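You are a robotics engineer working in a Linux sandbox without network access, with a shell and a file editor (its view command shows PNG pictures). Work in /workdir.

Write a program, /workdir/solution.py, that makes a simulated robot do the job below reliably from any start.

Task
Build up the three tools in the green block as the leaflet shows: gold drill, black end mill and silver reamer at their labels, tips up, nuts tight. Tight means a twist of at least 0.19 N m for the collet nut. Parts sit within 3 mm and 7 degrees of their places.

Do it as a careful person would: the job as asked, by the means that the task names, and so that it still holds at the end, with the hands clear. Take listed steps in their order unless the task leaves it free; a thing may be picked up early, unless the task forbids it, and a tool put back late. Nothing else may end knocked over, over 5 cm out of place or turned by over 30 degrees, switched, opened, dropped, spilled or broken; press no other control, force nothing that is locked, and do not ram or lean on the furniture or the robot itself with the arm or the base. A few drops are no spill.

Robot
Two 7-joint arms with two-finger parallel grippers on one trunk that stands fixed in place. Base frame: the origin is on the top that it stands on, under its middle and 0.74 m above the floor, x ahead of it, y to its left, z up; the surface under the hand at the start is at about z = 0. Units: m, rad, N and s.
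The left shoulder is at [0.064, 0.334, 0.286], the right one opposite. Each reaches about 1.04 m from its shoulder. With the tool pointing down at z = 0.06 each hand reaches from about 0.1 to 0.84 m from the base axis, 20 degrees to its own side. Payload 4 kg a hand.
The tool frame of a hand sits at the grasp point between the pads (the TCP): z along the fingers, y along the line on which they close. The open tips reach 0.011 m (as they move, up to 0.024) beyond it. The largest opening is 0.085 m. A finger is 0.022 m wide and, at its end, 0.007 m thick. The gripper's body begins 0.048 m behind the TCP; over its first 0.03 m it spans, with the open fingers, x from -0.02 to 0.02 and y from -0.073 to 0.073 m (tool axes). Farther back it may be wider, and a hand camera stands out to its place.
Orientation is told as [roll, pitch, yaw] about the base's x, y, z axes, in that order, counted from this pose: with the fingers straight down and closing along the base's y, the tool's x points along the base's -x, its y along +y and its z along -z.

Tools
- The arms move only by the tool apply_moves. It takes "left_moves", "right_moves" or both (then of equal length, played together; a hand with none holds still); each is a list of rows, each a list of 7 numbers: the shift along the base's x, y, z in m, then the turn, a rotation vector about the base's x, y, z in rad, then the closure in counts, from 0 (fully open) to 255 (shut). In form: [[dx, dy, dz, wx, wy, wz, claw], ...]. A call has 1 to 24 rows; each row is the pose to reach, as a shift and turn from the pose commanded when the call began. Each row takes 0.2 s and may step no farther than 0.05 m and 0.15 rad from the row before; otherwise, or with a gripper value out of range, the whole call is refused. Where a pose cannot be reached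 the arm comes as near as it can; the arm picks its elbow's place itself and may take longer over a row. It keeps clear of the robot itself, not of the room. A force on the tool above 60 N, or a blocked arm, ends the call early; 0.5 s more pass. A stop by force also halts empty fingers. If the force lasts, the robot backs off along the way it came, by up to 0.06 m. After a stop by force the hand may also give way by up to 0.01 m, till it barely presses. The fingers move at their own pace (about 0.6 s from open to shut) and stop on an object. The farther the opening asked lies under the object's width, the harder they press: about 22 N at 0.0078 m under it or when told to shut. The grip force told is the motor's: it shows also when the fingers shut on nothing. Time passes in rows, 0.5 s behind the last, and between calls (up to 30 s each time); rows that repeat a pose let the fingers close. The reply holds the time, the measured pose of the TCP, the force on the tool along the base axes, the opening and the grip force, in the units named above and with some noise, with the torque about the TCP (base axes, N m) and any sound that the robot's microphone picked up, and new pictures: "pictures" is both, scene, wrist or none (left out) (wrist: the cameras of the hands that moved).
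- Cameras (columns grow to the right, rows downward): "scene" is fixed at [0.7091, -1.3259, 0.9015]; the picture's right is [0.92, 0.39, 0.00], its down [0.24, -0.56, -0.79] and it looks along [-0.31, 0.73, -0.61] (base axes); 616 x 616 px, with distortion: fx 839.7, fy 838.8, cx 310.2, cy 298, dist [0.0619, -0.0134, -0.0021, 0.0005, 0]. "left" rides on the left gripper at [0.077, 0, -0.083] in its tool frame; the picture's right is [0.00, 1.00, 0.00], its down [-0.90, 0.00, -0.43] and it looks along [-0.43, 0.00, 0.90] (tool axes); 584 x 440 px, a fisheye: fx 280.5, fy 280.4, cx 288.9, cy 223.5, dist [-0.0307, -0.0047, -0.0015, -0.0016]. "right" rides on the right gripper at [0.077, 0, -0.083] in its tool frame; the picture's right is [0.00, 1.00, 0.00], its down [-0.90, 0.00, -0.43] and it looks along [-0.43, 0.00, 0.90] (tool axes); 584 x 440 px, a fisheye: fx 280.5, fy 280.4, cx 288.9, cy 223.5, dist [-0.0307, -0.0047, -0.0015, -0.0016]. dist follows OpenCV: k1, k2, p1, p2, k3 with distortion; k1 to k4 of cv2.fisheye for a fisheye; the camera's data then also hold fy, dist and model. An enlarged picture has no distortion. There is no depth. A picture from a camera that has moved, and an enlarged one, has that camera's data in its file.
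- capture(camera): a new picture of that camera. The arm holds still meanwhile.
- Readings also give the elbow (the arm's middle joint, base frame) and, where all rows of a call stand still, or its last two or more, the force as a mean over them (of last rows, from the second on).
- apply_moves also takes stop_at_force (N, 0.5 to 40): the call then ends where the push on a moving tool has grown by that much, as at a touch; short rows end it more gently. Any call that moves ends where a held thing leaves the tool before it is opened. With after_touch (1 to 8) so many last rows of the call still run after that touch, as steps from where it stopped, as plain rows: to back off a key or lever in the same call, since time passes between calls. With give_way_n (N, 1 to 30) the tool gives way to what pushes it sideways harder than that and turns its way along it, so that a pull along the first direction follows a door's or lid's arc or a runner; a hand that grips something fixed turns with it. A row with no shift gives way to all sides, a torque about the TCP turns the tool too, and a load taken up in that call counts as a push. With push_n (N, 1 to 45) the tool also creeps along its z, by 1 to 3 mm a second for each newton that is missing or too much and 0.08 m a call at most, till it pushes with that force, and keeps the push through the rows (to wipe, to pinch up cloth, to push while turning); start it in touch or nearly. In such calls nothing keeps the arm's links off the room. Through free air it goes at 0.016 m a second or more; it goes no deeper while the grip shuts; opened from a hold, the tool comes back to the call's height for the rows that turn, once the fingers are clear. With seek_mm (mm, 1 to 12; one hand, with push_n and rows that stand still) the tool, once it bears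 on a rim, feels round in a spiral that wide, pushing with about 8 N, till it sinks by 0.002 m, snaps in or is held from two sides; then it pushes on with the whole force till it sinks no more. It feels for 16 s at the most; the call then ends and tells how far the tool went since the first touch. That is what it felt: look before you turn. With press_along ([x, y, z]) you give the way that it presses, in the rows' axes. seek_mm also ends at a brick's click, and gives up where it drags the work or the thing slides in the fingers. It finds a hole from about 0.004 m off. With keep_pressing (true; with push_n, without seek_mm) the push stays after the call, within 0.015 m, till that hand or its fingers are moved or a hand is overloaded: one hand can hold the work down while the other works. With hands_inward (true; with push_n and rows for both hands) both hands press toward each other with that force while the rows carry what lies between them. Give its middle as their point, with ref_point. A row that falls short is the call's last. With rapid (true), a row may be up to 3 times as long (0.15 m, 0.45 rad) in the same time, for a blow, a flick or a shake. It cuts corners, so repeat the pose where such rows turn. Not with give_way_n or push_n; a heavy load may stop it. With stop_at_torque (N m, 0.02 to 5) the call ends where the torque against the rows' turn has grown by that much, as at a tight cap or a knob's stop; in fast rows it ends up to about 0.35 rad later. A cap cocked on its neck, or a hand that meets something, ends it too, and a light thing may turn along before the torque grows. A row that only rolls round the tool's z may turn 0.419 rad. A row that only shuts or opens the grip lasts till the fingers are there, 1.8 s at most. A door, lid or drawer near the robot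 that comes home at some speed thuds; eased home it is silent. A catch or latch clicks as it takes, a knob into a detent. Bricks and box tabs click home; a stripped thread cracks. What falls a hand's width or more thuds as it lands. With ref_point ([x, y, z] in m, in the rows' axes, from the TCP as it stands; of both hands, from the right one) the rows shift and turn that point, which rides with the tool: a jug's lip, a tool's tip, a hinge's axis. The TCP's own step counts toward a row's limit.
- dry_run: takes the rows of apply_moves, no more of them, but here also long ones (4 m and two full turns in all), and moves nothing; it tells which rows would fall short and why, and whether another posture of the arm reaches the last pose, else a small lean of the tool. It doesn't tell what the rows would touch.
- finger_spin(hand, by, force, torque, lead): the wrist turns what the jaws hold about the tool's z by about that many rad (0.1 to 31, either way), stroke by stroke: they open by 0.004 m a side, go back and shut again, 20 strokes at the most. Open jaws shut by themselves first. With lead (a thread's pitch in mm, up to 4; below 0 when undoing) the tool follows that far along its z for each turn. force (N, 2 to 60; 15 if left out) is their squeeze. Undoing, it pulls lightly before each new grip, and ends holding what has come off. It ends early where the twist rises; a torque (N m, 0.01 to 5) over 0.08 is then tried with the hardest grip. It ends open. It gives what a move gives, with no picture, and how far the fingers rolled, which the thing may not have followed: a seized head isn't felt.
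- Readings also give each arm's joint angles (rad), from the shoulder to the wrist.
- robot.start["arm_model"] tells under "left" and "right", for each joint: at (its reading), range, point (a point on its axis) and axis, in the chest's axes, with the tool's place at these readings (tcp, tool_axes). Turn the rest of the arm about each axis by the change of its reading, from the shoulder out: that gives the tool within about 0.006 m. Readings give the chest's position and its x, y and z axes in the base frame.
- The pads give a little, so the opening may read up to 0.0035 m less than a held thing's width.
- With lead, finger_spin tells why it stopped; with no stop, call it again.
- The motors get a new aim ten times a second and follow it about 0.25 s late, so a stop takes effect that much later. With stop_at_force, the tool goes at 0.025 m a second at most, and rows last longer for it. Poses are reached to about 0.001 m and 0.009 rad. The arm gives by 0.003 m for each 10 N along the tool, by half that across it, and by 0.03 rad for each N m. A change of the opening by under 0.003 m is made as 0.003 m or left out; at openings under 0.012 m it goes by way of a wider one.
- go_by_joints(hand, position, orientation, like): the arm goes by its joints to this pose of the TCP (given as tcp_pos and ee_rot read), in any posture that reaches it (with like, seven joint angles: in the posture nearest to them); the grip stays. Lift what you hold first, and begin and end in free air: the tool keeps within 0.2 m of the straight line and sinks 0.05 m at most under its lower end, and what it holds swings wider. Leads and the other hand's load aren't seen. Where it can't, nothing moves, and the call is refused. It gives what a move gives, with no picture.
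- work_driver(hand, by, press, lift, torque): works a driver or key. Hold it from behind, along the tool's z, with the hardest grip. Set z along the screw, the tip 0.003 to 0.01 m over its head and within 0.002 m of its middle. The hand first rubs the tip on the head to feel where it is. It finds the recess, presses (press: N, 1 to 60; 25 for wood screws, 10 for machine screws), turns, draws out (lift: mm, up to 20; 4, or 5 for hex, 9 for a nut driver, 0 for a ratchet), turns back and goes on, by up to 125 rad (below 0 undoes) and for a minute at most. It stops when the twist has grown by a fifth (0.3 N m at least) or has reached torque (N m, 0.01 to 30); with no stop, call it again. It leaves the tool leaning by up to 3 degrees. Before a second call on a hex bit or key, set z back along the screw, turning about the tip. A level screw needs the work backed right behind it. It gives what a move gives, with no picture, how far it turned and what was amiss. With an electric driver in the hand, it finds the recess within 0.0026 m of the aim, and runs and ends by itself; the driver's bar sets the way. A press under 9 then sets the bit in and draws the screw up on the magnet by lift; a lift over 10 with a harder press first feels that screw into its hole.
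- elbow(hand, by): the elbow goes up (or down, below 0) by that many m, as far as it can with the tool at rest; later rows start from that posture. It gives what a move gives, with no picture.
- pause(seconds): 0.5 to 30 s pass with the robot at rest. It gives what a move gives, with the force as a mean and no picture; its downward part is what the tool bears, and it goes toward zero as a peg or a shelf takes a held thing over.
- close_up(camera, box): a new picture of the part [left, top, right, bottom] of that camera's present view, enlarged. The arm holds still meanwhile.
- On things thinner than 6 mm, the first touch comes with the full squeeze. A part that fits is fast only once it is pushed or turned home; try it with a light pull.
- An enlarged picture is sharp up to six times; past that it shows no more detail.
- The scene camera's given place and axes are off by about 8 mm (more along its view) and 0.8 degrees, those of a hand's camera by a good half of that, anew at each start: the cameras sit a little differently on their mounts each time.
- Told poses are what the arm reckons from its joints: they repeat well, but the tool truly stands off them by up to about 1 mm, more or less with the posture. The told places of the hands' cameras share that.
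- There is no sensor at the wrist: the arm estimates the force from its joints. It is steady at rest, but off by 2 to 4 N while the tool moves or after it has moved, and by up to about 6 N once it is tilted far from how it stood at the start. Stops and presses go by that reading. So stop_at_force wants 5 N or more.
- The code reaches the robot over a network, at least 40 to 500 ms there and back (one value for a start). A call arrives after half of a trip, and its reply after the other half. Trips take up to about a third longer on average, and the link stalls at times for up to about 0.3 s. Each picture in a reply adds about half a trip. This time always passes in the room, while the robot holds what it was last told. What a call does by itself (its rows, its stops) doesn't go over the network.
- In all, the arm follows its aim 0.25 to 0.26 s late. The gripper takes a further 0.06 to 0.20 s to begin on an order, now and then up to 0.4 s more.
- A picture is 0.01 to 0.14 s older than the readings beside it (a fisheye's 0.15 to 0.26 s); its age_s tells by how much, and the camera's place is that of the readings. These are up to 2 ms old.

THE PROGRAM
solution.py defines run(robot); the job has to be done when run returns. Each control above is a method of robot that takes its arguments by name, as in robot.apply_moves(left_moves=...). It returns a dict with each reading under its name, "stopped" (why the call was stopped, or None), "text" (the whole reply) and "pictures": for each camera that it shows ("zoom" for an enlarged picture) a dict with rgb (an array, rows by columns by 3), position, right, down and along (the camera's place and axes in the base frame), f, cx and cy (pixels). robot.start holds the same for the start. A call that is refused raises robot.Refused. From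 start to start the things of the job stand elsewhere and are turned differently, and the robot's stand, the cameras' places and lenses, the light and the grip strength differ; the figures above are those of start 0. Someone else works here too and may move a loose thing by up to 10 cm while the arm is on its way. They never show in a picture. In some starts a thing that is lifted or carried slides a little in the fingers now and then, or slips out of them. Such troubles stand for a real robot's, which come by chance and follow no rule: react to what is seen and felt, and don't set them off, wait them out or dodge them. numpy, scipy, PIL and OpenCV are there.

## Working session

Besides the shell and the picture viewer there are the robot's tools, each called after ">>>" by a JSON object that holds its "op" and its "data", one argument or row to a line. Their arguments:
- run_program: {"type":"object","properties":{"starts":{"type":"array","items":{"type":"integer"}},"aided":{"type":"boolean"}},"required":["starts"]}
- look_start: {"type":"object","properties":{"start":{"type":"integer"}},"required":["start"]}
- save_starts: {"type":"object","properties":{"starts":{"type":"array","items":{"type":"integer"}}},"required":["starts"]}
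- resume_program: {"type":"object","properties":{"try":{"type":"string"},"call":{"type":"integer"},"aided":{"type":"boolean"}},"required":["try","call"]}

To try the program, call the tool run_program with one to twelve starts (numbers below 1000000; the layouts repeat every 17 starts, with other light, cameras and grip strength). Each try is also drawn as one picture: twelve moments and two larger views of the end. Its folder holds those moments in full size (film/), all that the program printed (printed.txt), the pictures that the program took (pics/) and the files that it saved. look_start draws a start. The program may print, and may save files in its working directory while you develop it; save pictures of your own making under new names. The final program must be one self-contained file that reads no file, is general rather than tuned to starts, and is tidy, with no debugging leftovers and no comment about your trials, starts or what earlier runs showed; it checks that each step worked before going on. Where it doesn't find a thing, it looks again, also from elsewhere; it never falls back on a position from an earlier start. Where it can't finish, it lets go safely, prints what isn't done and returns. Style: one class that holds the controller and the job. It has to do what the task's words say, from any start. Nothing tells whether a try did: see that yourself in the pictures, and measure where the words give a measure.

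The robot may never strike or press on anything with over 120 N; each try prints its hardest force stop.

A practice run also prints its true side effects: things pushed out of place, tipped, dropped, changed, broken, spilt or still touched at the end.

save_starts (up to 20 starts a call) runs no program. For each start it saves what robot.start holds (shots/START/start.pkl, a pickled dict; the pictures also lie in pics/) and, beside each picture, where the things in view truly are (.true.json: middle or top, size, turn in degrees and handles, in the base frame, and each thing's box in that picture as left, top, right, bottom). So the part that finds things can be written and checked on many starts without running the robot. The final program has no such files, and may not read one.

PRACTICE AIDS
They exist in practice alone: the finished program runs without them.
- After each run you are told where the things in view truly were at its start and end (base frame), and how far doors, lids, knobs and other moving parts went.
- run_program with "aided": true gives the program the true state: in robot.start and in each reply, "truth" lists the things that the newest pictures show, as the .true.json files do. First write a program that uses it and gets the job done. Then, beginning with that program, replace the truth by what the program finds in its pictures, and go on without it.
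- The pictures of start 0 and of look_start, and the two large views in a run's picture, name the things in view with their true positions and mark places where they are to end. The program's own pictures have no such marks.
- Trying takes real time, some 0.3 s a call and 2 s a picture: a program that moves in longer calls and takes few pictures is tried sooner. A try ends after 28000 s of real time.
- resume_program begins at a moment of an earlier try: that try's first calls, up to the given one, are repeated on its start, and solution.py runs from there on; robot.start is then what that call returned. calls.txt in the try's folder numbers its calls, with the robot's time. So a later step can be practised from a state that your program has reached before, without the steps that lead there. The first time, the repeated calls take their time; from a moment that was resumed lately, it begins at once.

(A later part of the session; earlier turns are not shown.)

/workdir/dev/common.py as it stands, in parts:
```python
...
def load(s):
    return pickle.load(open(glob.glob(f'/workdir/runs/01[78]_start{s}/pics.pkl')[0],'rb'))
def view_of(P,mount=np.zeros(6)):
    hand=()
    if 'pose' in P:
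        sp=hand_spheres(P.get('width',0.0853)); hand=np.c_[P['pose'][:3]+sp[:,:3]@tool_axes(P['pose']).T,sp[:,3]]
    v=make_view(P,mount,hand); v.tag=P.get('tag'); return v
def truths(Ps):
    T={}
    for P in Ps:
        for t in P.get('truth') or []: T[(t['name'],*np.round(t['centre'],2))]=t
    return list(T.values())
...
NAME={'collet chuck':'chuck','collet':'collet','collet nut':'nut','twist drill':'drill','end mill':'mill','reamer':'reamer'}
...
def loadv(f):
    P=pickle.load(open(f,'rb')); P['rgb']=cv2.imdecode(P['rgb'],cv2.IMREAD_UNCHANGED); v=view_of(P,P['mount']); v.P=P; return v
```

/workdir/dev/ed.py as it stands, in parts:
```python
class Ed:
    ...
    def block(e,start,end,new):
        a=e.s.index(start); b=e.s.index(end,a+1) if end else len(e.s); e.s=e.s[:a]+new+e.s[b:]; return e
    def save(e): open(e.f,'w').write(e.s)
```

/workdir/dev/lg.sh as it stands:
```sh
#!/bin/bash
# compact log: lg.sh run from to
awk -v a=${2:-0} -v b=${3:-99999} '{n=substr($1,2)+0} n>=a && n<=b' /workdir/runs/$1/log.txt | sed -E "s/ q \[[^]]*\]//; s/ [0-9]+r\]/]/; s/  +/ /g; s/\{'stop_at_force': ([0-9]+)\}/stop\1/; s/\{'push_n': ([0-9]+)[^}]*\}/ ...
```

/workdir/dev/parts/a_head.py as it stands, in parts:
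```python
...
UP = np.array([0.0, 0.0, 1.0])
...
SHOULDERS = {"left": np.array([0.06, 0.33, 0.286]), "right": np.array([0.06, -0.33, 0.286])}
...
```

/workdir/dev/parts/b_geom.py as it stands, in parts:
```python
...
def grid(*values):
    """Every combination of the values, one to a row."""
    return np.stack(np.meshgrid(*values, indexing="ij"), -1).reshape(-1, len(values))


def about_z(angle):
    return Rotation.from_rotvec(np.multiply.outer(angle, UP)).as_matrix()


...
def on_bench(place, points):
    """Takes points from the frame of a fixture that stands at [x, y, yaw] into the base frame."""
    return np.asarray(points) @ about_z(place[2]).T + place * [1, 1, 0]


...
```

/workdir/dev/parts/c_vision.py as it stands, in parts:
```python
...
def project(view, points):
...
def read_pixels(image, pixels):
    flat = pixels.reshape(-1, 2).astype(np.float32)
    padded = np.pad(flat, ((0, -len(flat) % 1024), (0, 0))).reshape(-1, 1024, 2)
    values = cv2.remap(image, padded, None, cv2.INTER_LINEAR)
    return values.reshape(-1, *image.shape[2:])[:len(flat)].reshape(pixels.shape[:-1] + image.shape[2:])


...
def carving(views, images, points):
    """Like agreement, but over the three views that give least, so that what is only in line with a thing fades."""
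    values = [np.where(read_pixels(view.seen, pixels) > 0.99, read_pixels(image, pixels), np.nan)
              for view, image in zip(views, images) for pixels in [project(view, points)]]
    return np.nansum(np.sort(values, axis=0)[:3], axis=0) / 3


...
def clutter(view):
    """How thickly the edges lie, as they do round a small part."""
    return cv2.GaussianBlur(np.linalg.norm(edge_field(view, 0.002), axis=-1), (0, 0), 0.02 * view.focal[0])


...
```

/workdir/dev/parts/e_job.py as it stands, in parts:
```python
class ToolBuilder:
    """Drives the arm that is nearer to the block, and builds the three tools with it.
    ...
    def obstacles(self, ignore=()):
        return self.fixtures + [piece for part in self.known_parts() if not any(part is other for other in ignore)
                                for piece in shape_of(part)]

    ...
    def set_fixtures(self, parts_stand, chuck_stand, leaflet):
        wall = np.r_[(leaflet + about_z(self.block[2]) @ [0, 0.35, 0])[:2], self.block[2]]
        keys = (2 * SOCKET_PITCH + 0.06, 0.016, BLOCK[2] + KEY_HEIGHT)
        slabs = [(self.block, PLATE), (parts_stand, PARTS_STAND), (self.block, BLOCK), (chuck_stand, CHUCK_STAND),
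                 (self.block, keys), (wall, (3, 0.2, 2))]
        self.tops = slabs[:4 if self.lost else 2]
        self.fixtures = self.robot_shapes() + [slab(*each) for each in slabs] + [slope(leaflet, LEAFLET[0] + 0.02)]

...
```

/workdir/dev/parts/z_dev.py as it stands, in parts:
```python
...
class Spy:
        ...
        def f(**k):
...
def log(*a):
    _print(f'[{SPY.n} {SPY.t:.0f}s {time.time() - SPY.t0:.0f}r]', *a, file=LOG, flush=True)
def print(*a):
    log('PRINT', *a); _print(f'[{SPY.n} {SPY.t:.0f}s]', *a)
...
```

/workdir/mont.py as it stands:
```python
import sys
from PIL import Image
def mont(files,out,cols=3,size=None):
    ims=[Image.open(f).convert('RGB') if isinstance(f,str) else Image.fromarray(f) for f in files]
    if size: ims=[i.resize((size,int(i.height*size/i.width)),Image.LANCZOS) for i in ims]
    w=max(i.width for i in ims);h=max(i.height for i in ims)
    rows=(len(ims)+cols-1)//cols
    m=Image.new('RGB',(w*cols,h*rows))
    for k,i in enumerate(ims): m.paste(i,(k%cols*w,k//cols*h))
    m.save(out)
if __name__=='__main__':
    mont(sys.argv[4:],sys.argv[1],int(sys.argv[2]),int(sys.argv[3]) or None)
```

```bash
cd /workdir/dev && ./lg.sh 026_start21 142 186 200 | grep -v "dead" | head -50; ./lg.sh 026_start21 270 292 200 | grep -v "dead" | head -30
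```

```text
[142 279s] sight chuck mid [0.194 -0.2368 0.0632] tilt 0.7 score 0.70 ERR [-1. 0.2 0.2] true tilt 0 yaw -46.0 foot 0.0142 axis off [0. 0. 0.] views [np.float64(0.57), np.float64(0.58)]
[142 279s] ===== 140 install [(0.095, 'chuck')]
[142 279s] take chuck mid [0.1453 -0.3536 0.0236] tilt 90.6 score 0.45 ERR [-0.7 0.4 0.6] true tilt 90 yaw -45.0 socket 0.095
[143 281s] apply 2 [0.1719 -0.2231 0.2019] [0. -0.349 -0.523] F [-0.9 0.4 -1.4] Tz -0.06 w 0.0571 0.1 
[143 281s] take chuck mid [0.1453 -0.3536 0.0236] tilt 90.6 score 0.45 ERR [-0.7 0.4 0.6] true tilt 90 yaw -45.0 socket None
[144 283s] apply 2 [0.1719 -0.2231 0.2019] [0. -0.349 -0.523] F [-1. 0.3 -1.4] Tz -0.05 w 0.0332 0.1 
[145 288s] go_by 0 off 0.7 dq 0.09 [0.1967 -0.2959 0.1758] [0.199 -0.293 -3.019] F [-1.1 1.6 -0.5] Tz 0.05 w 0.0332 0.0 
[146 292s] go_by 0 off 0.7 dq 0.03 [0.2218 -0.3766 0.1468] [0.522 -0.01 0.784] F [-1. 2.4 -2.8] Tz 0.13 w 0.0332 0.1 
[149 294s] apply 3 [0.2226 -0.3768 0.1464] [0.522 -0.011 0.785] F [-2.3 2.2 -2.9] Tz 0.05 w 0.0332 0.0 
[149 294s] hover chuck mid [0.1455 -0.3532 0.0236] tilt 90.6 score 0.39 ERR [-0.5 0.8 0.6] true tilt 90 yaw -45.0
[150 300s] apply 22 stop9 [0.1753 -0.3324 0.0357] [0.523 -0.011 0.794] F [1.9 -1.5 -0.8] Tz 0.1 w 0.0332 0.0 
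[151 302s] apply 2 [0.1755 -0.3322 0.0357] [0.522 -0.01 0.794] F [2.7 -1.3 -0.4] Tz 0.13 w 0.0235 37.0 
[151 302s] hover chuck mid [0.1455 -0.3532 0.0236] tilt 90.6 score 0.39 ERR [-0.5 0.8 0.6] true tilt 90 yaw -45.0
[152 306s] apply 21 stop9 [0.1255 -0.4191 0.0353] [0.526 -0.012 0.793] F [-0.2 1.2 -2.4] Tz -0.03 w 0.0235 37.1 
[153 308s] apply 2 [0.1255 -0.4192 0.0353] [0.526 -0.012 0.793] F [-1.2 0.5 -2.9] Tz -0.04 w 0.0332 0.1 
[154 311s] apply 11 [0.1716 -0.4633 0.1453] [0.526 -0.012 0.793] F [-1.5 1.6 -3.9] Tz -0.24 w 0.0332 0.1 
[154 311s] ===== 152 install [(0.095, 'chuck')]
[154 311s] take chuck mid [0.0954 -0.44 0.0232] tilt 91.0 score 0.00 ERR [-50.6 -86. 0.2] true tilt 90 yaw -45.0 socket 0.095
[155 312s] apply 2 [0.1715 -0.4632 0.1452] [0.526 -0.012 0.793] F [-1.6 1.5 -3.8] Tz -0.25 w 0.0571 0.0 
[155 312s] take chuck mid [0.0954 -0.44 0.0232] tilt 91.0 score 0.00 ERR [-50.6 -86. 0.2] true tilt 90 yaw -45.0 socket None
[156 315s] go_by 0 off 0.6 dq 0.03 [0.1111 -0.463 0.1817] [0.613 -0.246 0.462] F [-1. 1.1 -2.3] Tz -0.16 w 0.0571 0.1 
[157 319s] go_by 0 off 0.6 dq 0.04 [0.0904 -0.4454 0.1364] [-0.002 -0.714 0.792] F [-0.3 -2.1 -0.6] Tz 0.25 w 0.0571 0.1 
[160 321s] apply 3 [0.0904 -0.4446 0.1367] [-0.002 -0.714 0.792] F [0. -1.5 0.] Tz 0.26 w 0.0571 0.0 
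[160 321s] hover chuck mid [0.0959 -0.4387 0.0232] tilt 91.0 score 0.34 ERR [0.9 2.3 0.2] true tilt 90 yaw -43.0
[161 325s] apply 19 stop9 [0.0904 -0.4439 0.0479] [-0.002 -0.717 0.791] F [-1.1 0.8 1.1] Tz -0.02 w 0.0571 0.2 STOP17
[161 325s] PRINT Once more: the fingers touched something on their way to the chuck.
[162 327s] apply 2 [0.0904 -0.4439 0.0479] [-0.002 -0.716 0.793] F [-0.9 1.1 -0.4] Tz -0.02 w 0.0619 0.1 
[163 328s] apply 4 [0.0894 -0.444 0.1375] [0.003 -0.717 0.787] F [-0.7 -0.9 0.8] Tz 0.2 w 0.0619 0.1 
[163 328s] ===== 161 install [(0.095, 'chuck')]
[163 328s] take chuck mid [0.0959 -0.4387 0.0232] tilt 91.0 score 0.34 ERR [0.9 2.3 0.2] true tilt 90 yaw -43.0 socket 0.095
[164 329s] apply 2 [0.0896 -0.4436 0.1378] [0.006 -0.721 0.787] F [-0.3 -0.6 0.4] Tz 0.22 w 0.0571 0.0 
[164 329s] take chuck mid [0.0959 -0.4387 0.0232] tilt 91.0 score 0.34 ERR [0.9 2.3 0.2] true tilt 90 yaw -43.0 socket None
[165 330s] go_by 0 off 0.8 dq 0.07 [0.0903 -0.444 0.1356] [-0.002 -0.715 0.812] F [-1.2 0. 0.9] Tz 0.17 w 0.0571 0.0 
[168 332s] apply 3 [0.0913 -0.4439 0.1358] [-0.002 -0.715 0.812] F [-1.5 0.7 1.2] Tz 0.07 w 0.0571 0.0 
[168 332s] hover chuck mid [0.0961 -0.4382 0.0232] tilt 91.0 score 0.36 ERR [1.1 2.8 0.2] true tilt 90 yaw -43.0
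[169 337s] apply 19 stop9 [0.0904 -0.4443 0.0475] [-0.002 -0.715 0.812] F [-1.1 0.6 -0.6] Tz -0.09 w 0.0571 0.2 STOP17
[169 337s] PRINT Once more: the fingers touched something on their way to the chuck.
[170 338s] apply 2 [0.0904 -0.4443 0.0475] [-0.002 -0.715 0.812] F [-1. 1. -1.] Tz -0.1 w 0.0619 0.1 
[171 340s] apply 4 [0.0899 -0.4429 0.1372] [0.003 -0.717 0.815] F [-0.4 0. -1.4] Tz -0.03 w 0.0619 0.0 
[171 340s] ===== 169 install [(0.095, 'chuck')]
[171 340s] take chuck mid [0.0961 -0.4382 0.0232] tilt 91.0 score 0.36 ERR [1.1 2.8 0.2] true tilt 90 yaw -43.0 socket 0.095
[172 341s] apply 2 [0.0898 -0.443 0.1371] [0.004 -0.719 0.815] F [-0.4 -0.1 -1.5] Tz -0.03 w 0.0571 0.1 
[172 341s] take chuck mid [0.0961 -0.4382 0.0232] tilt 91.0 score 0.36 ERR [1.1 2.8 0.2] true tilt 90 yaw -43.0 socket None
[173 342s] go_by 0 off 0.7 dq 0.05 [0.0909 -0.4433 0.1362] [0.004 -0.719 0.806] F [-0.1 -2.1 -0.4] Tz 0.26 w 0.0571 0.1 
[176 344s] apply 3 [0.0899 -0.4443 0.1364] [-0.003 -0.712 0.82] F [-0.8 -1.3 -0.8] Tz 0.1 w 0.0571 0.1 
[176 344s] hover chuck mid [0.0953 -0.4388 0.0232] tilt 91.0 score 0.34 ERR [0.3 2.2 0.2] true tilt 90 yaw -43.0
[177 349s] apply 19 stop9 [0.0897 -0.4448 0.0467] [-0.005 -0.714 0.811] F [-1.7 1.4 0.2] Tz -0.15 w 0.0571 0.1 STOP17
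[177 349s] PRINT Once more: the fingers touched something on their way to the chuck.
[178 350s] apply 2 [0.0897 -0.4447 0.0467] [-0.004 -0.714 0.811] F [-1.7 1.4 0.3] Tz -0.14 w 0.0619 0.1 
[179 352s] apply 4 [0.089 -0.4456 0.1368] [-0.004 -0.714 0.811] F [-1. 0.4 -0.3] Tz -0.08 w 0.0619 0.1 
[270 510s] go_by 0 off 1.0 dq 0.03 [0.3282 -0.3707 0.2337] [0.002 -0.007 0.609] F [-1.4 1.2 -5.6] Tz 0.03 w 0.0315 37.0 
[272 511s] apply 3 [0.3285 -0.3707 0.2319] [-0.005 0. 0.609] F [-0.9 0.4 -5.8] Tz 0.08 w 0.0315 36.7 
[274 518s] apply 24 stop7 [0.3285 -0.3708 0.1156] [0. 0.005 0.609] F [0.7 0.7 -4.1] Tz 0.07 w 0.0315 37.2 STOP23
[274 518s] lowered [0.3278 -0.3713 0.0209] True
[275 520s] apply 2 [0.329 -0.37 0.1157] [0.003 0.002 0.609] F [-0.4 -0.2 -1.4] Tz 0.01 w 0.0433 0.0 
[276 523s] apply 10 [0.3284 -0.371 0.2327] [0.002 0. 0.609] F [-2.1 1. 0.6] Tz -0.08 w 0.0433 0.0 
[277 531s] go_by 0 off 1.1 dq 0.02 [0.3281 -0.3707 0.2021] [0. -0.003 -3.124] F [0.4 1.2 -0.8] Tz 0.11 w 0.0433 0.1 
[279 535s] apply 15 stop9 [0.3289 -0.371 0.1158] [0. 0. -3.117] F [-0.8 1.1 0.9] Tz 0.15 w 0.0433 0.0 
[279 535s] stroke 22 [0.3283 -0.3707 0.116 0. 0. -3.12] -5.8500000000000005
[280 536s] apply 1 [0.3276 -0.3707 0.1155] [0. 0. -3.117] F [-0.9 1.4 -0.3] Tz 0.12 w 0.0433 0.1 
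[281 538s] apply 2 [0.3279 -0.3705 0.1157] [0.002 0. -3.119] F [-1.8 -1.1 1.5] Tz 0.09 w 0.0315 37.0 
[282 540s] apply 8 push6 [0.3285 -0.3699 0.1153] [0. 0.004 2.775] F [-1.9 0.3 5.7] Tz 0.07 w 0.0315 36.6 
[283 543s] apply 8 push6 [0.3282 -0.3709 0.1151] [-0.002 0.003 2.381] F [0.8 -0.9 3.4] Tz 0.13 w 0.0315 36.6 
[284 545s] apply 8 push6 [0.3281 -0.3713 0.1147] [-0.002 0. 1.993] F [-1.3 -1.2 7.6] Tz 0.14 w 0.0313 36.2 
[285 547s] apply 8 push6 [0.3284 -0.3704 0.1147] [0. 0. 1.606] F [-0.3 -1.2 5.2] Tz -0.07 w 0.0313 36.7 
[286 550s] apply 8 push6 [0.3279 -0.3718 0.1139] [0.002 -0.001 1.213] F [-2.2 -1.2 7.1] Tz 0.09 w 0.0313 36.9 
[287 552s] apply 8 push6 [0.3295 -0.3701 0.1071] [-0.004 -0.003 0.834] F [0.3 -1.6 5.3] Tz 0.58 w 0.0315 36.6 
[288 554s] apply 2 [0.3295 -0.3702 0.1071] [-0.004 -0.003 0.834] F [-1.2 -0.8 0.] Tz 0.08 w 0.0433 0.1 
[289 556s] apply 7 [0.3285 -0.3692 0.1648] [-0.004 -0.003 0.826] F [-1.2 0.3 -1.5] Tz 0.1 w 0.0433 0.0 
[291 562s] go_by 0 off 0.9 dq 0.01 [0.3307 -0.3708 0.1679] [0.005 -0.351 2.88] F [-2.8 -0.7 -2.3] Tz -0.06 w 0.0433 0.2 
[292 562s] sight chuck mid [0.3279 -0.3708 0.0635] tilt 0.6 score 0.68 ERR [-1.1 0.2 0.5] true tilt 0 yaw -46.0 foot 0.0145 axis off [0. 0. 0.] views [np.float64(0.38), np.float64(0.57)]
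[292 562s] ===== 290 install [(0.0, 'collet')]
[292 562s] take collet mid [0.5444 -0.4066 0.0175] tilt 0.0 score 0.54 ERR [-0.6 0.4 -0.5] true tilt 0 yaw -83.0 socket 0.0
```

```bash
cd /workdir/dev && grep "inspect\|stock\|fixtures" ../runs/026_start8/log.txt | cut -c1-230 | sed -E 's/ [0-9]+r\]/]/; s/  +/ /g' | head -40; ./lg.sh 026_start8 218 228 220; cat st.py plan.py
```

```text
[1 0s] ===== 1 take_stock []
[22 31s] fixtures [ 0.2983 -0.2686 5.5024] [ 0.0042 -0.0008 0.0001 0.0057 0.0079 0.0011] (array([ 0.4215, -0.5396, 5.6096]), array([ 0.0729, -0.0991, 5.5025]), array([ 0.4636, -0.1333, 5.4929]))
[35 68s] inspect ['chuck'] [ 0.2583 -0.117 0.049 ] -> chuck mid [ 0.2579 -0.1175 0.049 ] tilt 0.0 score 0.43 ERR [-0.1 0.5 0. ] true tilt 0 yaw -40.0 [('chuck', 0.43), ('chuck', 0.43), ('chuck', 0.25)]
[38 74s] inspect ['chuck'] [ 0.4075 -0.2271 0.049 ] -> chuck mid [ 0.4067 -0.2273 0.049 ] tilt 0.0 score 0.44 ERR [0.7 1.7 0. ] true tilt 0 yaw 160.0 [('chuck', 0.44), ('chuck', 0.44), ('chuck', 0.13)]
[40 80s] inspect ['chuck'] [ 0.2053 -0.3347 0.049 ] -> chuck mid [ 0.2055 -0.3351 0.049 ] tilt 0.0 score 0.53 ERR [ 1.5 -0.1 0. ] true tilt 0 yaw 47.0 [('chuck', 0.53), ('chuck', 0.23), ('chuck', 0.22)]
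[42 84s] inspect ['collet'] [ 0.3249 -0.16 0.0175] -> collet mid [ 0.3245 -0.161 0.0175] tilt 0.0 score 0.55 ERR [ 0.5 0. -0.5] true tilt 0 yaw 112.0 [('collet', 0.55), ('collet', 0.26), ('collet', 0.22)]
[46 92s] inspect ['nut'] [ 0.4654 -0.5774 0.035 ] -> nut mid [ 0.4646 -0.576 0.035 ] tilt 0.0 score 0.49 ERR [2.6 1. 0. ] true tilt 0 yaw -39.0 [('nut', 0.49), ('nut', 0.31), ('nut', 0.31)]
[48 94s] inspect ['nut'] [ 0.5112 -0.5206 0.035 ] -> nut mid [ 0.5097 -0.5197 0.035 ] tilt 0.0 score 0.49 ERR [2.7 1.3 0. ] true tilt 0 yaw -39.0 [('nut', 0.49), ('nut', 0.34), ('nut', 0.33)]
[50 96s] inspect ['nut'] [ 0.4206 -0.6336 0.035 ] -> nut mid [ 0.4197 -0.6317 0.035 ] tilt 0.0 score 0.52 ERR [2.7 1.3 0. ] true tilt 0 yaw -39.0 [('nut', 0.52), ('nut', 0.34), ('nut', 0.26)]
[52 99s] inspect ['drill'] [ 0.3751 -0.5956 0.044 ] -> drill mid [ 0.3735 -0.5961 0.044 ] tilt 0.0 score 0.71 ERR [ 1.5 -0.1 -2. ] true tilt 0 yaw -39.0 [('drill', 0.71), ('drill', 0.3), ('drill', 0.23)]
[54 101s] inspect ['drill'] [ 0.4202 -0.5392 0.044 ] -> mill mid [ 0.4194 -0.5393 0.041 ] tilt 0.0 score 0.68 ERR [ 2.4 0.7 -3. ] true tilt 0 yaw -39.0 [('mill', 0.68), ('mill', 0.33), ('mill', 0.26)]
[56 103s] inspect ['drill'] [ 0.4642 -0.4846 0.044 ] -> reamer mid [ 0.4644 -0.4828 0.046 ] tilt 0.0 score 0.61 ERR [2.4 1.2 5. ] true tilt 0 yaw -39.0 [('reamer', 0.61), ('reamer', 0.23), ('reamer', 0.23)]
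[67 136s] inspect ['chuck', 'collet'] [-0.0668 0.0097 0.015 ] -> NOTHING [('collet', 0.28), ('collet', 0.27), ('collet', 0.2)]
[70 142s] inspect ['chuck', 'collet'] [-0.1028 0.0075 0.015 ] -> NOTHING [('collet', 0.06), ('collet', 0.05), ('collet', 0.05)]
[73 144s] inspect ['chuck', 'collet'] [-0.1389 0.0052 0.015 ] -> NOTHING []
[81 169s] inspect ['chuck', 'collet'] [ 0.3739 -0.5002 0.039 ] -> collet mid [ 0.3712 -0.5107 0.0081] tilt 29.6 score 0.37 ERR [-219.8 62.3 -9.9] true tilt 0 yaw 30.0 [('collet', 0.37), ('collet', 0.31), ('collet', 0.23
[83 173s] inspect ['chuck', 'collet'] [ 0.5139 -0.487 0.039 ] -> NOTHING [('collet', 0.12), ('collet', 0.12), ('collet', 0.11)]
[91 190s] inspect ['chuck', 'collet'] [ 0.2604 -0.1463 0.023 ] -> NOTHING [('collet', 0.3), ('collet', 0.27), ('collet', 0.26)]
[94 197s] inspect ['chuck', 'collet'] [ 0.0039 -0.2086 0.015 ] -> NOTHING [('collet', 0.08), ('collet', 0.06), ('collet', 0.05)]
[102 218s] inspect ['chuck', 'collet'] [ 0.4282 -0.2115 0.015 ] -> NOTHING [('collet', 0.22), ('collet', 0.17), ('collet', 0.14)]
[105 224s] inspect ['collet'] [ 0.6214 -0.4457 0.0175] -> collet mid [ 0.6198 -0.4458 0.0175] tilt 0.0 score 0.57 ERR [ 0.8 0.2 -0.5] true tilt 0 yaw 71.0 [('collet', 0.57), ('collet', 0.26), ('collet', 0.22)]
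[105 224s] stock [('chuck', array([ 0.258, -0.117, 0. ])), ('chuck', array([ 0.407, -0.227, 0. ])), ('chuck', array([ 0.205, -0.335, 0. ])), ('collet', array([ 0.324, -0.161, 0. ])), ('nut', array([ 0.465, -0.576,
[218 455s] sight collet mid [0.2304 -0.2015 0.1063] tilt 0.8 score 0.70 ERR [0.4 0.5 0.3] true tilt 0 yaw 118.0 foot 0.0888 axis off [0.3 0.7 0.] views [np.float64(0.45), np.float64(0.6)]
[218 455s] ===== 217 install [(0.095, 'collet')]
[218 455s] take collet mid [0.3712 -0.5107 0.0081] tilt 29.6 score 0.37 ERR [-219.8 62.3 -9.9] true tilt 0 yaw 30.0 socket 0.095
[218 455s] take collet mid [0.3712 -0.5107 0.0081] tilt 29.6 score 0.37 ERR [-219.8 62.3 -9.9] true tilt 0 yaw 30.0 socket None
[218 455s] take drill mid [0.4194 -0.5393 0.044] tilt 0.0 score 0.68 ERR [2.4 0.7 0.] true tilt 0 yaw -39.0 socket None
[219 458s] apply 2 [0.2872 -0.2977 0.1768] [0. 0.874 -1.047] F [-1.3 -0.2 0.1] Tz -0.3 w 0.0221 0.1 
[220 463s] go_by 0 off 0.8 dq 0.02 [0.3586 -0.3979 0.1878] [-0.409 -0.042 -1.995] F [0.4 -0.8 0.9] Tz -0.05 w 0.0221 0.0 
[221 466s] go_by 0 off 0.8 dq 0.01 [0.4245 -0.5314 0.1395] [-0.002 -0.696 -2.089] F [-1.8 0.4 1.9] Tz 0.11 w 0.0221 0.0 
[224 468s] apply 3 [0.4233 -0.5315 0.1399] [-0.002 -0.696 -2.099] F [-1.9 1.3 1.6] Tz 0.13 w 0.0221 0.1 
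[224 468s] hover drill mid [0.4188 -0.5392 0.044] tilt 0.0 score 0.64 ERR [1.8 0.8 0.] true tilt 0 yaw -39.0
[225 472s] apply 12 stop9 [0.4231 -0.531 0.0733] [0.004 -0.705 -2.093] F [-1.5 0.1 1.2] Tz 0.25 w 0.0221 0.0 
[226 473s] apply 2 [0.423 -0.5311 0.0731] [0.004 -0.705 -2.093] F [-1.5 0. 1.2] Tz 0.25 w 0.0101 35.3 
[227 476s] apply 11 [0.4225 -0.5305 0.2048] [0.004 -0.705 -2.093] F [-2.5 0.9 1.4] Tz 0.28 w 0.0101 35.6 
[227 476s] taken [0.423 -0.5311 0.0731 0.004 -0.705 -2.093] held [0.0365 0. 0.057] [-0.648 0. -0.7616]
[227 476s] PRINT Once more: there is no room to put the drill down.
[228 477s] apply 1 [0.4225 -0.5305 0.2049] [0.004 -0.705 -2.093] F [-2.6 0.9 1.4] Tz 0.29 w 0.0101 34.6 
[228 477s] ===== 227 install [(0.095, 'collet')]
[228 477s] PRINT Once more: there is no room to put the drill down.
from common import *
class Null:
    Refused=KeyError; start={}
def state(f,robot=None):
    S=pickle.load(open(f,'rb')); J=ToolBuilder(robot or Null())
    J.readings=S['readings']; J.block,J.mount,J.hand,J.opening=S['block'],S['mount'],S['hand'],S['opening']; J.shoulder=SHOULDERS[J.hand]
    J.camera=SimpleNamespace(told=S['told'],seen=np.ones((440,584)),**S['cam']); set_mount(J.camera,J.mount); J.set_fixtures(*S['places']); J.places=S['places']
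    J.loose=[SimpleNamespace(**p) for p in S['loose']]; J.sockets=[SimpleNamespace(**dict(s,stack=[SimpleNamespace(**p) for p in s['stack']])) for s in S['sockets']]; J.stock_known=True
    for p in J.known_parts(): p.grip=getattr(p,'grip',KINDS[p.kind].grips[is_lying(p)])
    J.lost=S.get('lost') and SimpleNamespace(**S['lost'])
    return J
from st import *
def plan(J,paths=(),name=None):
    xs,ys=np.arange(.9,-.3,-.003),np.arange(.8,-.8,-.003); G=grid(xs,ys,[0]); im=np.full((len(xs),len(ys),3),255,np.uint8)
    for z,c in((.004,(200,200,200)),(.02,(0,160,0)),(.09,(0,200,200)),(.15,(0,0,255)),(.3,(255,0,0)),(.45,(255,0,255))):
        d=np.min([o(G+z*UP) for o in J.obstacles()],0).reshape(len(xs),-1); m=np.uint8(d<0)
        if z>.1: m=m-cv2.erode(m,np.ones((3,3)))
        im[m>0]=c
    px=lambda p:np.int32(np.c_[(.8-p[:,1])/.003,(.9-p[:,0])/.003])
    for p in paths: cv2.polylines(im,[px(p)],False,(0,0,0),1); cv2.circle(im,tuple(map(int,px(p)[0])),3,(0,0,0),-1)
    return im
```

```bash
cd /workdir/dev && ./lg.sh 026_start21 311 321 200 | grep -v dead; grep "inspect" ../runs/026_start21/log.txt | awk '{n=substr($1,2)+0} n>320' | sed -E 's/ [0-9]+r\]/]/; s/  +/ /g; s/np.float64//g' | cut -c1-150 | head -48; ls ../runs/026_start21 | grep "^v_03[2-5]"; cat common.py
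```

```text
[311 596s] sight collet mid [0.2613 -0.3039 0.1069] tilt 1.7 score 0.75 ERR [-0.7 0.1 0.9] true tilt 0 yaw -68.0 foot 0.0894 axis off [-0.9 -0.7 0.] views [np.float64(0.42), np.float64(0.6)]
[311 596s] ===== 309 install [(-0.095, 'collet')]
[311 596s] take collet mid [0.2226 -0.4448 0.0175] tilt 0.0 score 0.40 ERR [-0.4 1.2 -0.5] true tilt 0 yaw -11.0 socket -0.095
[312 600s] go_by 0 off 0.8 dq 0.28 [0.2474 -0.3729 0.1695] [0.04 -0.21 -2.351] F [0.7 1. 1.3] Tz -0.03 w 0.0359 0.1 
[313 604s] go_by 0 off 0.5 dq 0.02 [0.2248 -0.4458 0.1389] [0.002 -0.174 2.618] F [-2. -1.3 -0.7] Tz -0.01 w 0.0359 0.0 
[316 606s] apply 3 [0.2248 -0.4468 0.139] [0.003 -0.174 2.62] F [-1.3 -0.5 -0.6] Tz 0.0 w 0.0359 0.0 
[316 606s] hover collet mid [0.2224 -0.445 0.0175] tilt 0.0 score 0.57 ERR [-0.6 1. -0.5] true tilt 0 yaw -11.0
[317 610s] apply 16 stop9 [0.2247 -0.4461 0.0439] [-0.005 -0.18 2.619] F [-2.7 0.4 0.6] Tz 0.1 w 0.0359 0.0 
[318 612s] apply 2 [0.2249 -0.4461 0.044] [-0.005 -0.178 2.615] F [-2. -0.1 -0.6] Tz 0.07 w 0.0248 36.2 
[319 614s] apply 12 [0.2245 -0.4461 0.1442] [-0.005 -0.174 2.614] F [-1.3 0.1 -0.7] Tz -0.13 w 0.0 29.7 stopped in row 8 (right hand): the held thing left the tool; the commanded pose is now the measu
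[319 614s] PRINT Once more: the collet has slipped out of the fingers.
[320 615s] apply 2 [0.2242 -0.446 0.1442] [-0.005 -0.178 2.615] F [-0.6 -0.4 -0.1] Tz -0.1 w 0.0061 0.1 
[321 616s] apply 1 [0.2243 -0.446 0.1442] [-0.005 -0.178 2.615] F [-0.6 -0.2 0.] Tz -0.1 w 0.0061 0.1 
[321 616s] ===== 319 take_stock []
[342 659s] inspect ['collet'] [ 0.1727 -0.3755 0.0175] -> NOTHING [('collet', 0.04), ('collet', 0.04)]
[347 667s] inspect ['nut'] [ 0.5059 -0.5825 0.035 ] -> nut mid [ 0.5057 -0.583 0.035 ] tilt 0.0 score 0.38 ERR [-0.3 -0. 0. ] true tilt 0 yaw -49.0 [(
[351 675s] inspect ['nut'] [ 0.4511 -0.6305 0.035 ] -> nut mid [ 0.4516 -0.63 0.035 ] tilt 0.0 score 0.39 ERR [-0.4 0. 0. ] true tilt 0 yaw -49.0 [('n
[355 683s] inspect ['nut'] [ 0.3974 -0.678 0.035 ] -> nut mid [ 0.3977 -0.6779 0.035 ] tilt 0.0 score 0.38 ERR [-0.3 0.1 0. ] true tilt 0 yaw -49.0 [(
[357 685s] inspect ['reamer'] [ 0.3592 -0.6342 0.046 ] -> drill mid [ 0.3591 -0.6345 0.044 ] tilt 0.0 score 0.60 ERR [-0.9 0.5 -2. ] true tilt 0 yaw -
[359 687s] inspect ['mill'] [ 0.4675 -0.5394 0.041 ] -> mill mid [ 0.4678 -0.5388 0.041 ] tilt 0.0 score 0.64 ERR [-0.2 0.2 0. ] true tilt 0 yaw -49.0
[361 689s] inspect ['drill'] [ 0.4136 -0.587 0.044 ] -> reamer mid [ 0.4138 -0.5866 0.046 ] tilt 0.0 score 0.56 ERR [-0.2 0.4 2. ] true tilt 0 yaw -49
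[363 693s] inspect ['collet'] [ 0.1418 -0.4532 0.0175] -> collet mid [ 0.142 -0.4529 0.0175] tilt 0.0 score 0.57 ERR [-1. 1.1 -0.5] true tilt 0 yaw 16
[367 704s] inspect ['chuck', 'collet'] [ 0.0457 -0.1342 0.071 ] -> NOTHING [('collet', 0.19), ('collet', 0.17), ('collet', 0.17)]
[375 722s] inspect ['collet'] [ 0.3762 -0.5451 0.0415] -> NOTHING [('collet', 0.23), ('collet', 0.21), ('collet', 0.19)]
[383 740s] inspect ['chuck', 'collet'] [ 0.0924 -0.0876 0.071 ] -> NOTHING [('collet', 0.24), ('collet', 0.22), ('collet', 0.22)]
[389 751s] inspect ['collet'] [ 0.2039 -0.1677 0.0255] -> NOTHING [('collet', 0.25), ('collet', 0.22), ('collet', 0.21)]
[395 777s] inspect ['chuck', 'collet'] [-0.0645 0.0144 0.015 ] -> NOTHING [('collet', 0.24), ('collet', 0.22), ('collet', 0.19)]
[403 794s] inspect ['collet'] [ 0.2212 -0.1885 0.0255] -> NOTHING [('collet', 0.26), ('collet', 0.24), ('collet', 0.23)]
[410 809s] inspect ['chuck', 'collet'] [ 0.4293 -0.4931 0.039 ] -> NOTHING [('collet', 0.28), ('collet', 0.23), ('collet', 0.23)]
[414 817s] inspect ['collet'] [ 0.3239 -0.5882 0.0415] -> NOTHING [('collet', 0.21), ('collet', 0.19), ('collet', 0.19)]
[420 827s] inspect ['chuck', 'collet'] [ 0.372 -0.5376 0.039 ] -> NOTHING [('collet', 0.28), ('collet', 0.21), ('collet', 0.2)]
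[426 840s] inspect ['collet'] [ 0.4224 -0.4994 0.0415] -> NOTHING [('collet', 0.21), ('collet', 0.2), ('collet', 0.2)]
[430 848s] inspect ['chuck', 'collet'] [ 0.3168 -0.5884 0.039 ] -> NOTHING [('collet', 0.26), ('collet', 0.2), ('collet', 0.2)]
[436 860s] inspect ['collet'] [ 0.1253 -0.1981 0.0175] -> NOTHING [('collet', 0.08), ('collet', 0.07), ('collet', 0.07)]
[443 874s] inspect ['chuck', 'collet'] [ 0.5205 -0.5547 0.039 ] -> NOTHING [('collet', 0.21), ('collet', 0.2), ('collet', 0.19)]
[449 887s] inspect ['collet'] [ 0.1064 -0.0846 0.0735] -> NOTHING [('collet', 0.21), ('collet', 0.21), ('collet', 0.2)]
[457 904s] inspect ['chuck', 'collet'] [ 0.3913 -0.3615 0.023 ] -> NOTHING [('collet', 0.23), ('collet', 0.23), ('collet', 0.22)]
[478 955s] inspect ['collet'] [ 0.1727 -0.3755 0.0175] -> NOTHING [('collet', 0.05), ('collet', 0.04)]
[486 975s] inspect ['chuck', 'collet'] [-0.0265 -0.1808 0.071 ] -> NOTHING [('collet', 0.22), ('collet', 0.21), ('collet', 0.2)]
[493 990s] inspect ['collet'] [ 0.2056 -0.1752 0.0255] -> NOTHING [('collet', 0.28), ('collet', 0.27), ('collet', 0.25)]
[495 995s] inspect ['chuck', 'collet'] [ 0.0266 -0.1321 0.071 ] -> NOTHING [('collet', 0.17), ('collet', 0.17), ('collet', 0.16)]
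[503 1011s] inspect ['collet'] [ 0.3945 -0.3678 0.0255] -> NOTHING [('collet', 0.28), ('collet', 0.24), ('collet', 0.22)]
[506 1018s] inspect ['chuck', 'collet'] [ 0.0903 -0.0897 0.071 ] -> NOTHING [('collet', 0.19), ('collet', 0.17), ('collet', 0.17)]
[511 1027s] inspect ['collet'] [ 0.327 -0.2733 0.0175] -> NOTHING [('collet', 0.08), ('collet', 0.07), ('collet', 0.06)]
[518 1043s] inspect ['chuck', 'collet'] [ 0.0202 -0.2021 0.071 ] -> NOTHING [('collet', 0.24), ('collet', 0.21), ('collet', 0.2)]
[522 1051s] inspect ['collet'] [ 0.106 -0.0985 0.0735] -> NOTHING [('collet', 0.16), ('collet', 0.15), ('collet', 0.13)]
[528 1066s] inspect ['chuck', 'collet'] [ 0.1602 -0.2446 0.078 ] -> NOTHING [('collet', 0.23), ('collet', 0.23), ('collet', 0.22)]
[533 1079s] inspect ['collet'] [ 0.3677 -0.5549 0.0415] -> NOTHING [('collet', 0.19), ('collet', 0.18), ('collet', 0.16)]
[537 1088s] inspect ['chuck', 'collet'] [ 0.2346 -0.0135 0.015 ] -> NOTHING [('collet', 0.16), ('collet', 0.13), ('collet', 0.09)]
[543 1102s] inspect ['collet'] [ 0.3195 -0.5982 0.0415] -> NOTHING [('collet', 0.2), ('collet', 0.19), ('collet', 0.15)]
[549 1121s] inspect ['chuck', 'collet'] [-0.0708 0.0547 0.015 ] -> NOTHING [('collet', 0.1), ('collet', 0.09), ('collet', 0.06)]
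[556 1135s] inspect ['collet'] [ 0.4254 -0.4879 0.0415] -> NOTHING [('collet', 0.24), ('collet', 0.2), ('collet', 0.17)]
[565 1159s] inspect ['chuck', 'collet'] [ 0.0521 -0.0473 0.015 ] -> NOTHING [('collet', 0.25), ('collet', 0.2), ('collet', 0.18)]
[572 1177s] inspect ['collet'] [ 0.3751 -0.3489 0.0255] -> NOTHING [('collet', 0.28), ('collet', 0.26), ('collet', 0.24)]
[591 1217s] inspect ['collet'] [ 0.1727 -0.3755 0.0175] -> NOTHING [('collet', 0.05), ('collet', 0.04), ('collet', 0.04)]
[595 1228s] inspect ['chuck', 'collet'] [-0.0222 -0.1936 0.071 ] -> NOTHING [('collet', 0.17), ('collet', 0.17), ('collet', 0.16)]
[602 1240s] inspect ['collet'] [ 0.124 -0.2351 0.0175] -> NOTHING [('collet', 0.31), ('collet', 0.24), ('collet', 0.23)]
[609 1254s] inspect ['chuck', 'collet'] [ 0.319 -0.5906 0.039 ] -> NOTHING [('collet', 0.26), ('collet', 0.24), ('collet', 0.21)]
[616 1269s] inspect ['collet'] [ 0.2101 -0.1778 0.0255] -> NOTHING [('collet', 0.28), ('collet', 0.27), ('collet', 0.24)]
[622 1284s] inspect ['chuck', 'collet'] [ 0.0903 -0.0855 0.071 ] -> NOTHING [('collet', 0.25), ('collet', 0.23), ('collet', 0.22)]
[630 1302s] inspect ['collet'] [ 0.3234 -0.4379 0.0255] -> NOTHING [('collet', 0.28), ('collet', 0.26), ('collet', 0.24)]
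[634 1312s] inspect ['chuck', 'collet'] [ 0.0309 -0.1363 0.071 ] -> NOTHING [('collet', 0.19), ('collet', 0.19), ('collet', 0.18)]
v_0325.pkl
v_0327.pkl
v_0329.pkl
v_0331.pkl
v_0333.pkl
v_0335.pkl
v_0337.pkl
v_0340.pkl
v_0342.pkl
v_0345.pkl
v_0347.pkl
v_0349.pkl
v_0351.pkl
v_0353.pkl
v_0355.pkl
v_0357.pkl
v_0359.pkl
import sys,pickle,time,glob,os; sys.path.insert(0,'/workdir')
from mont import mont
for f in sorted(glob.glob('/workdir/dev/parts/[a-e]_*.py')): exec(compile(open(f).read(),f,'exec'))
np.set_printoptions(precision=4,suppress=True,linewidth=170)
def load(s):
    return pickle.load(open(glob.glob(f'/workdir/runs/01[78]_start{s}/pics.pkl')[0],'rb'))
def view_of(P,mount=np.zeros(6)):
    hand=()
    if 'pose' in P:
        sp=hand_spheres(P.get('width',0.0853)); hand=np.c_[P['pose'][:3]+sp[:,:3]@tool_axes(P['pose']).T,sp[:,3]]
    v=make_view(P,mount,hand); v.tag=P.get('tag'); return v
def truths(Ps):
    T={}
    for P in Ps:
        for t in P.get('truth') or []: T[(t['name'],*np.round(t['centre'],2))]=t
    return list(T.values())
STARTS=[1,2,3,4,5,6,7,9,10,12,13,16]
NAME={'collet chuck':'chuck','collet':'collet','collet nut':'nut','twist drill':'drill','end mill':'mill','reamer':'reamer'}
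def draw(v,parts,im=None):
    im=v.rgb.copy() if im is None else im
    for p in parts:
        sight=unit(v.eye-p.foot-p.axis*length_of(p.kind)*.7); st=int(round(np.degrees(np.arccos(sight@p.axis))/4))
        X=contours(p.kind,p.hidden,64)[st][0]@frame_along(p.axis,sight).T+p.foot
        for k,u in enumerate(project(v,X)): cv2.circle(im,(int(u[0]*16),int(u[1]*16)),20,(255,0,0) if k<64 else (0,255,255),-1,cv2.LINE_AA,4)
    return im
def loadv(f):
    P=pickle.load(open(f,'rb')); P['rgb']=cv2.imdecode(P['rgb'],cv2.IMREAD_UNCHANGED); v=view_of(P,P['mount']); v.P=P; return v
```

```bash
cd /workdir/dev && cat > r1.py <<'E'
from common import *
fs=sorted(glob.glob('../runs/026_start21/v_03[23]*.pkl'))
V=[loadv(f) for f in fs]; V=[v for v in V if v.fisheye is not None]
ims=[]
for v in V[:6]:
    im=v.rgb.copy()
    for t in truths([x.P for x in V]):
        if t['name']=='collet':
            u=project(v,np.array(t['centre'])); cv2.circle(im,(int(u[0]),int(u[1])),22,(255,0,0),1)
    ims.append(im)
print([(t['centre'],t['tilt']) for t in truths([x.P for x in V]) if t['name']=='collet'])
Image.fromarray(np.vstack([np.hstack(ims[:3]),np.hstack(ims[3:6])])).save('/tmp/a.png')
E
python3 r1.py
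```

```text
[([0.262, -0.304, 0.106], 0), ([0.143, -0.454, 0.018], 0), ([0.227, -0.448, 0.011], 82)]
```

View /tmp/a.png

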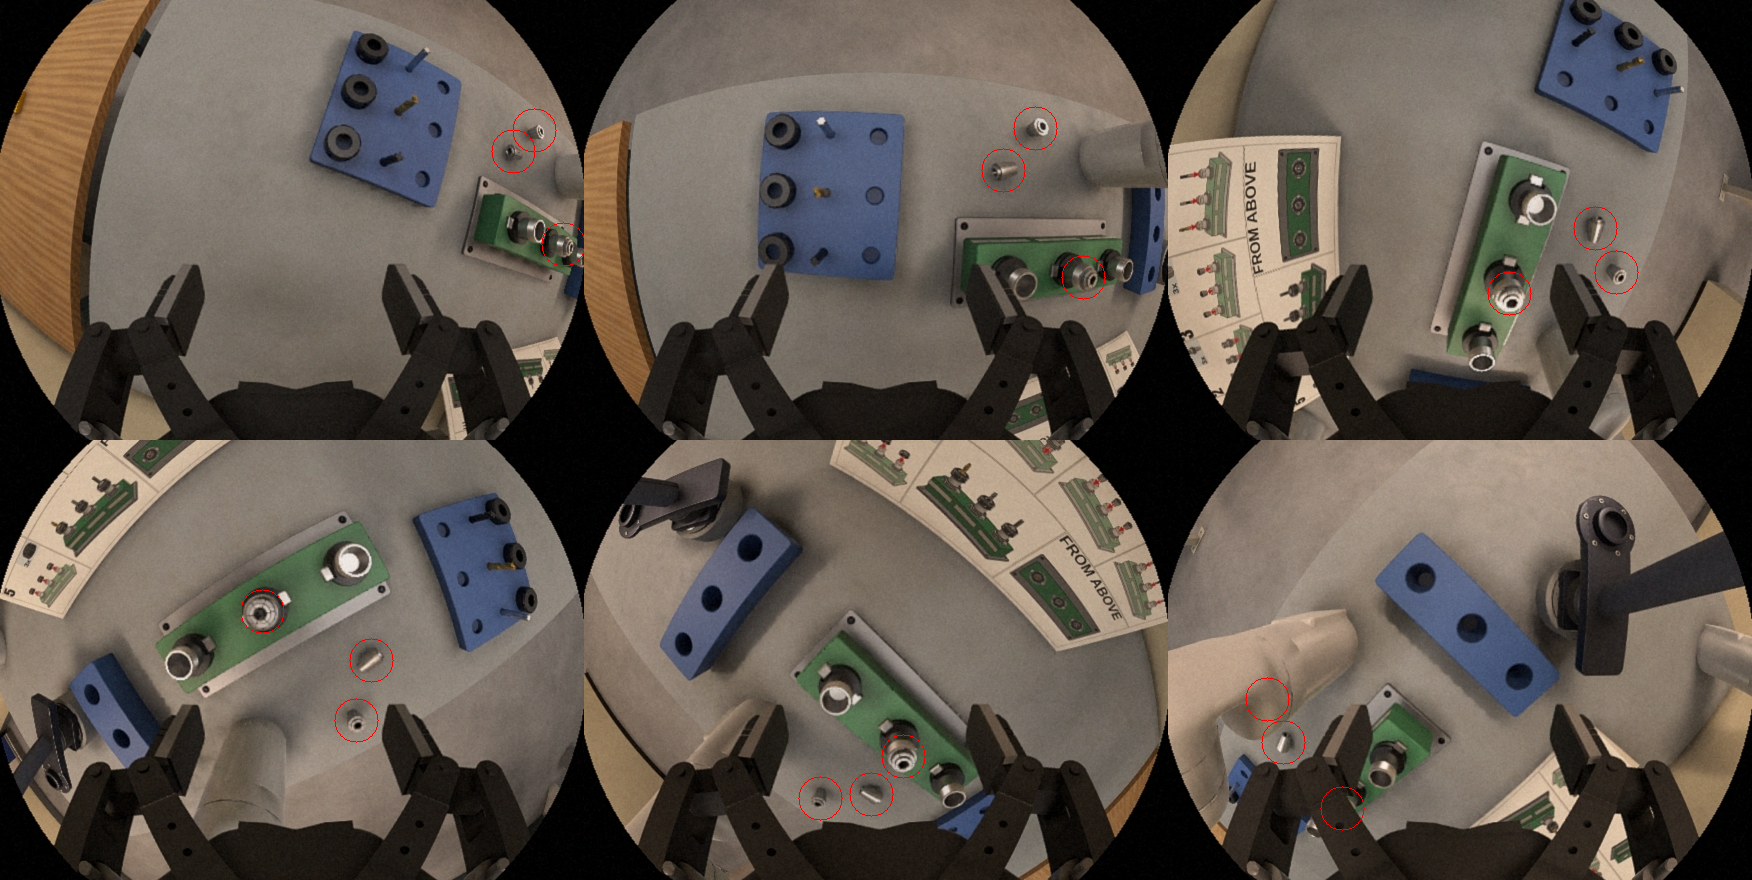

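```bash
cd /workdir/dev && cat > surv.py <<'E'
"""all saved surveys"""
from common import *
import re
class Null:
    Refused=KeyError; start={}
def surveys(pat='../runs/0[2-9]*'):
    out=[]
    for d in sorted(glob.glob(pat)):
        if not glob.glob(d+'/v_*.pkl') or not glob.glob(d+'/state_*'): continue
        last=0
        for l in open(d+'/log.txt'):
            if '] fixtures' in l:
                n=int(l[1:].split()[0]); x=np.array([float(a) for a in re.findall(r'-?\d+\.\d*(?:e-?\d+)?',l.split('fixtures')[1])])
                fs=[f for f in sorted(glob.glob(d+'/v_*.pkl')) if max(last,n-40)<int(f[-8:-4])<=n]; last=n
                out.append(SimpleNamespace(d=d,n=n,block=x[:3],mount=x[3:9],places=x[9:].reshape(3,3),fs=fs))
    return out
def open_survey(s,lost=None):
    Ps=[pickle.load(open(f,'rb')) for f in s.fs]; Ps=[P for P in Ps if P.get('model')=='fisheye'][-7:]
    for P in Ps: P['rgb']=cv2.imdecode(P['rgb'],cv2.IMREAD_UNCHANGED)
    V=[view_of(P,s.mount) for P in Ps]
    S=pickle.load(open(sorted(glob.glob(s.d+'/state_*'))[0],'rb'))
    J=ToolBuilder(Null()); J.readings=S['readings']; J.hand=S['hand']; J.shoulder=SHOULDERS[J.hand]; J.block=s.block; J.mount=s.mount
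    J.lost=lost; J.set_fixtures(*s.places)
    T=[t for t in truths(Ps) if t['name'] in NAME]
    return J,V,T
if __name__=='__main__':
    for s in surveys():
        J,V,T=open_survey(s); print(s.d[8:],s.n,len(V),len(T),[(NAME[t['name']],t['centre'],t['tilt']) for t in T if t['tilt']>5])
E
python3 surv.py; du -sh ../runs; df -h /workdir | tail -1
```

```text
023_start1 22 7 12 []
023_start1 310 7 12 [('mill', [0.118, -0.307, 0.005], 90)]
023_start3 22 7 12 []
024_start0 22 7 12 []
024_start10 22 7 12 [('chuck', [0.111, -0.181, 0.022], 73)]
024_start10 145 7 12 [('chuck', [0.113, -0.156, 0.022], 74)]
024_start10 221 7 12 [('chuck', [0.262, -0.551, 0.023], 90)]
024_start2 22 7 12 []
024_start2 138 7 12 []
024_start2 216 5 12 []
024_start2 307 7 12 []
024_start2 386 7 12 []
024_start2 447 7 12 []
024_start2 527 7 12 []
024_start2 593 7 12 []
024_start2 670 7 12 []
024_start2 754 7 12 []
024_start2 845 7 12 []
024_start2 935 7 12 []
024_start2 1010 5 12 []
024_start2 1063 6 12 []
024_start2 1131 7 12 []
024_start2 1217 7 12 []
024_start4 22 7 12 [('chuck', [0.146, -0.354, 0.023], 90)]
024_start5 22 7 12 [('collet', [0.32, -0.157, 0.011], 82)]
024_start6 22 7 12 []
024_start6 87 7 12 [('chuck', [0.327, -0.089, 0.023], 90)]
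024_start7 22 7 12 []
024_start9 22 7 12 [('chuck', [0.242, -0.063, 0.022], 73), ('chuck', [0.404, -0.21, 0.022], 73)]
024_start9 119 7 12 [('chuck', [0.273, -0.014, 0.023], 90)]
025_start5 65 0 0 []
026_start11 22 7 12 []
026_start11 188 7 12 []
026_start14 22 7 12 []
026_start15 22 7 12 []
026_start15 112 7 12 [('chuck', [0.287, -0.053, 0.022], 74)]
026_start15 169 7 12 [('chuck', [0.287, -0.053, 0.022], 74), ('chuck', [0.192, -0.404, 0.021], 75)]
026_start15 295 7 12 [('chuck', [0.192, -0.404, 0.021], 75)]
026_start15 452 7 12 [('collet', [0.225, -0.502, 0.011], 82)]
026_start21 22 7 12 [('chuck', [0.146, -0.354, 0.023], 90)]
026_start21 337 7 12 [('collet', [0.227, -0.448, 0.011], 82)]
026_start21 473 7 12 [('collet', [0.227, -0.448, 0.011], 82)]
026_start21 586 7 12 [('collet', [0.227, -0.448, 0.011], 82)]
026_start21 712 7 12 [('collet', [0.227, -0.448, 0.011], 82)]
026_start22 22 7 12 [('collet', [0.32, -0.157, 0.011], 82)]
026_start26 22 7 12 [('chuck', [0.242, -0.063, 0.022], 73), ('chuck', [0.404, -0.21, 0.022], 73)]
026_start26 172 7 12 [('chuck', [0.242, -0.063, 0.022], 73)]
026_start26 348 7 12 [('chuck', [0.242, -0.063, 0.022], 73)]
026_start26 434 7 12 []
026_start27 22 7 12 [('chuck', [0.111, -0.181, 0.022], 73)]
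026_start27 256 7 12 []
026_start8 22 7 12 []
2.6G	../runs
/dev/vda        252G  4.2G   78G   6% /
```

```bash
cd /workdir/dev && cat > r2.py <<'E'
from surv import *
def oddness(view):
    image=np.log(cv2.GaussianBlur(view.rgb,(0,0),0.7)+np.float32(20))-np.log(cv2.medianBlur(view.rgb,51)+np.float32(20))
    return cv2.GaussianBlur(np.minimum(np.abs(image.mean(-1)),0.35),(0,0),0.015*view.focal[0])
S=surveys(); ims=[]
for key in sys.argv[1:]:
    s=next(s for s in S if f'{s.d[8:]}:{s.n}'==key); J,V,T=open_survey(s)
    xs,ys=np.arange(-.62,.62,.003),np.arange(.3,-.3,-.003); G=grid(ys,xs,[0])[:,[1,0,2]]; P=on_bench(J.block,G)+.012*UP
    row=[]
    vals=lambda images:np.array([np.where(read_pixels(v.seen,px)>.99,read_pixels(im,px),np.nan) for v,im in zip(V,images) for px in [project(v,P)]])
    rgb=np.stack([np.nanmedian(vals([v.rgb[...,c].astype(np.float32) for v in V]),0) for c in range(3)],-1)
    row.append(np.uint8(np.nan_to_num(rgb)).reshape(len(ys),len(xs),3))
    for m in (carving(V,[clutter(v) for v in V],P)*400, np.nanmedian(vals([oddness(v) for v in V]),0)*900, carving(V,[oddness(v) for v in V],P)*1000):
        im=np.repeat(np.uint8(np.nan_to_num(m).clip(0,255)).reshape(len(ys),len(xs),1),3,-1)
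        d=np.min([o(P) for o in J.obstacles()],0).reshape(len(ys),-1); im[d<0.006,2]=120
        for t in T:
            q=(np.array(t['centre'])-J.block*[1,1,0])@about_z(J.block[2]); cv2.circle(im,(int((q[0]+.62)/.003),int((.3-q[1])/.003)),12,(255,0,0),1)
        row.append(im)
    ims.append(np.hstack(row))
Image.fromarray(np.vstack(ims)).save('/tmp/a.png')
E
python3 r2.py 026_start21:337 026_start8:22 026_start15:452 023_start1:310 026_start26:172 2>&1 | grep -v Warn
```

```text
  rgb=np.stack([np.nanmedian(vals([v.rgb[...,c].astype(np.float32) for v in V]),0) for c in range(3)],-1)
  for m in (carving(V,[clutter(v) for v in V],P)*400, np.nanmedian(vals([oddness(v) for v in V]),0)*900, carving(V,[oddness(v) for v in V],P)*1000):
```

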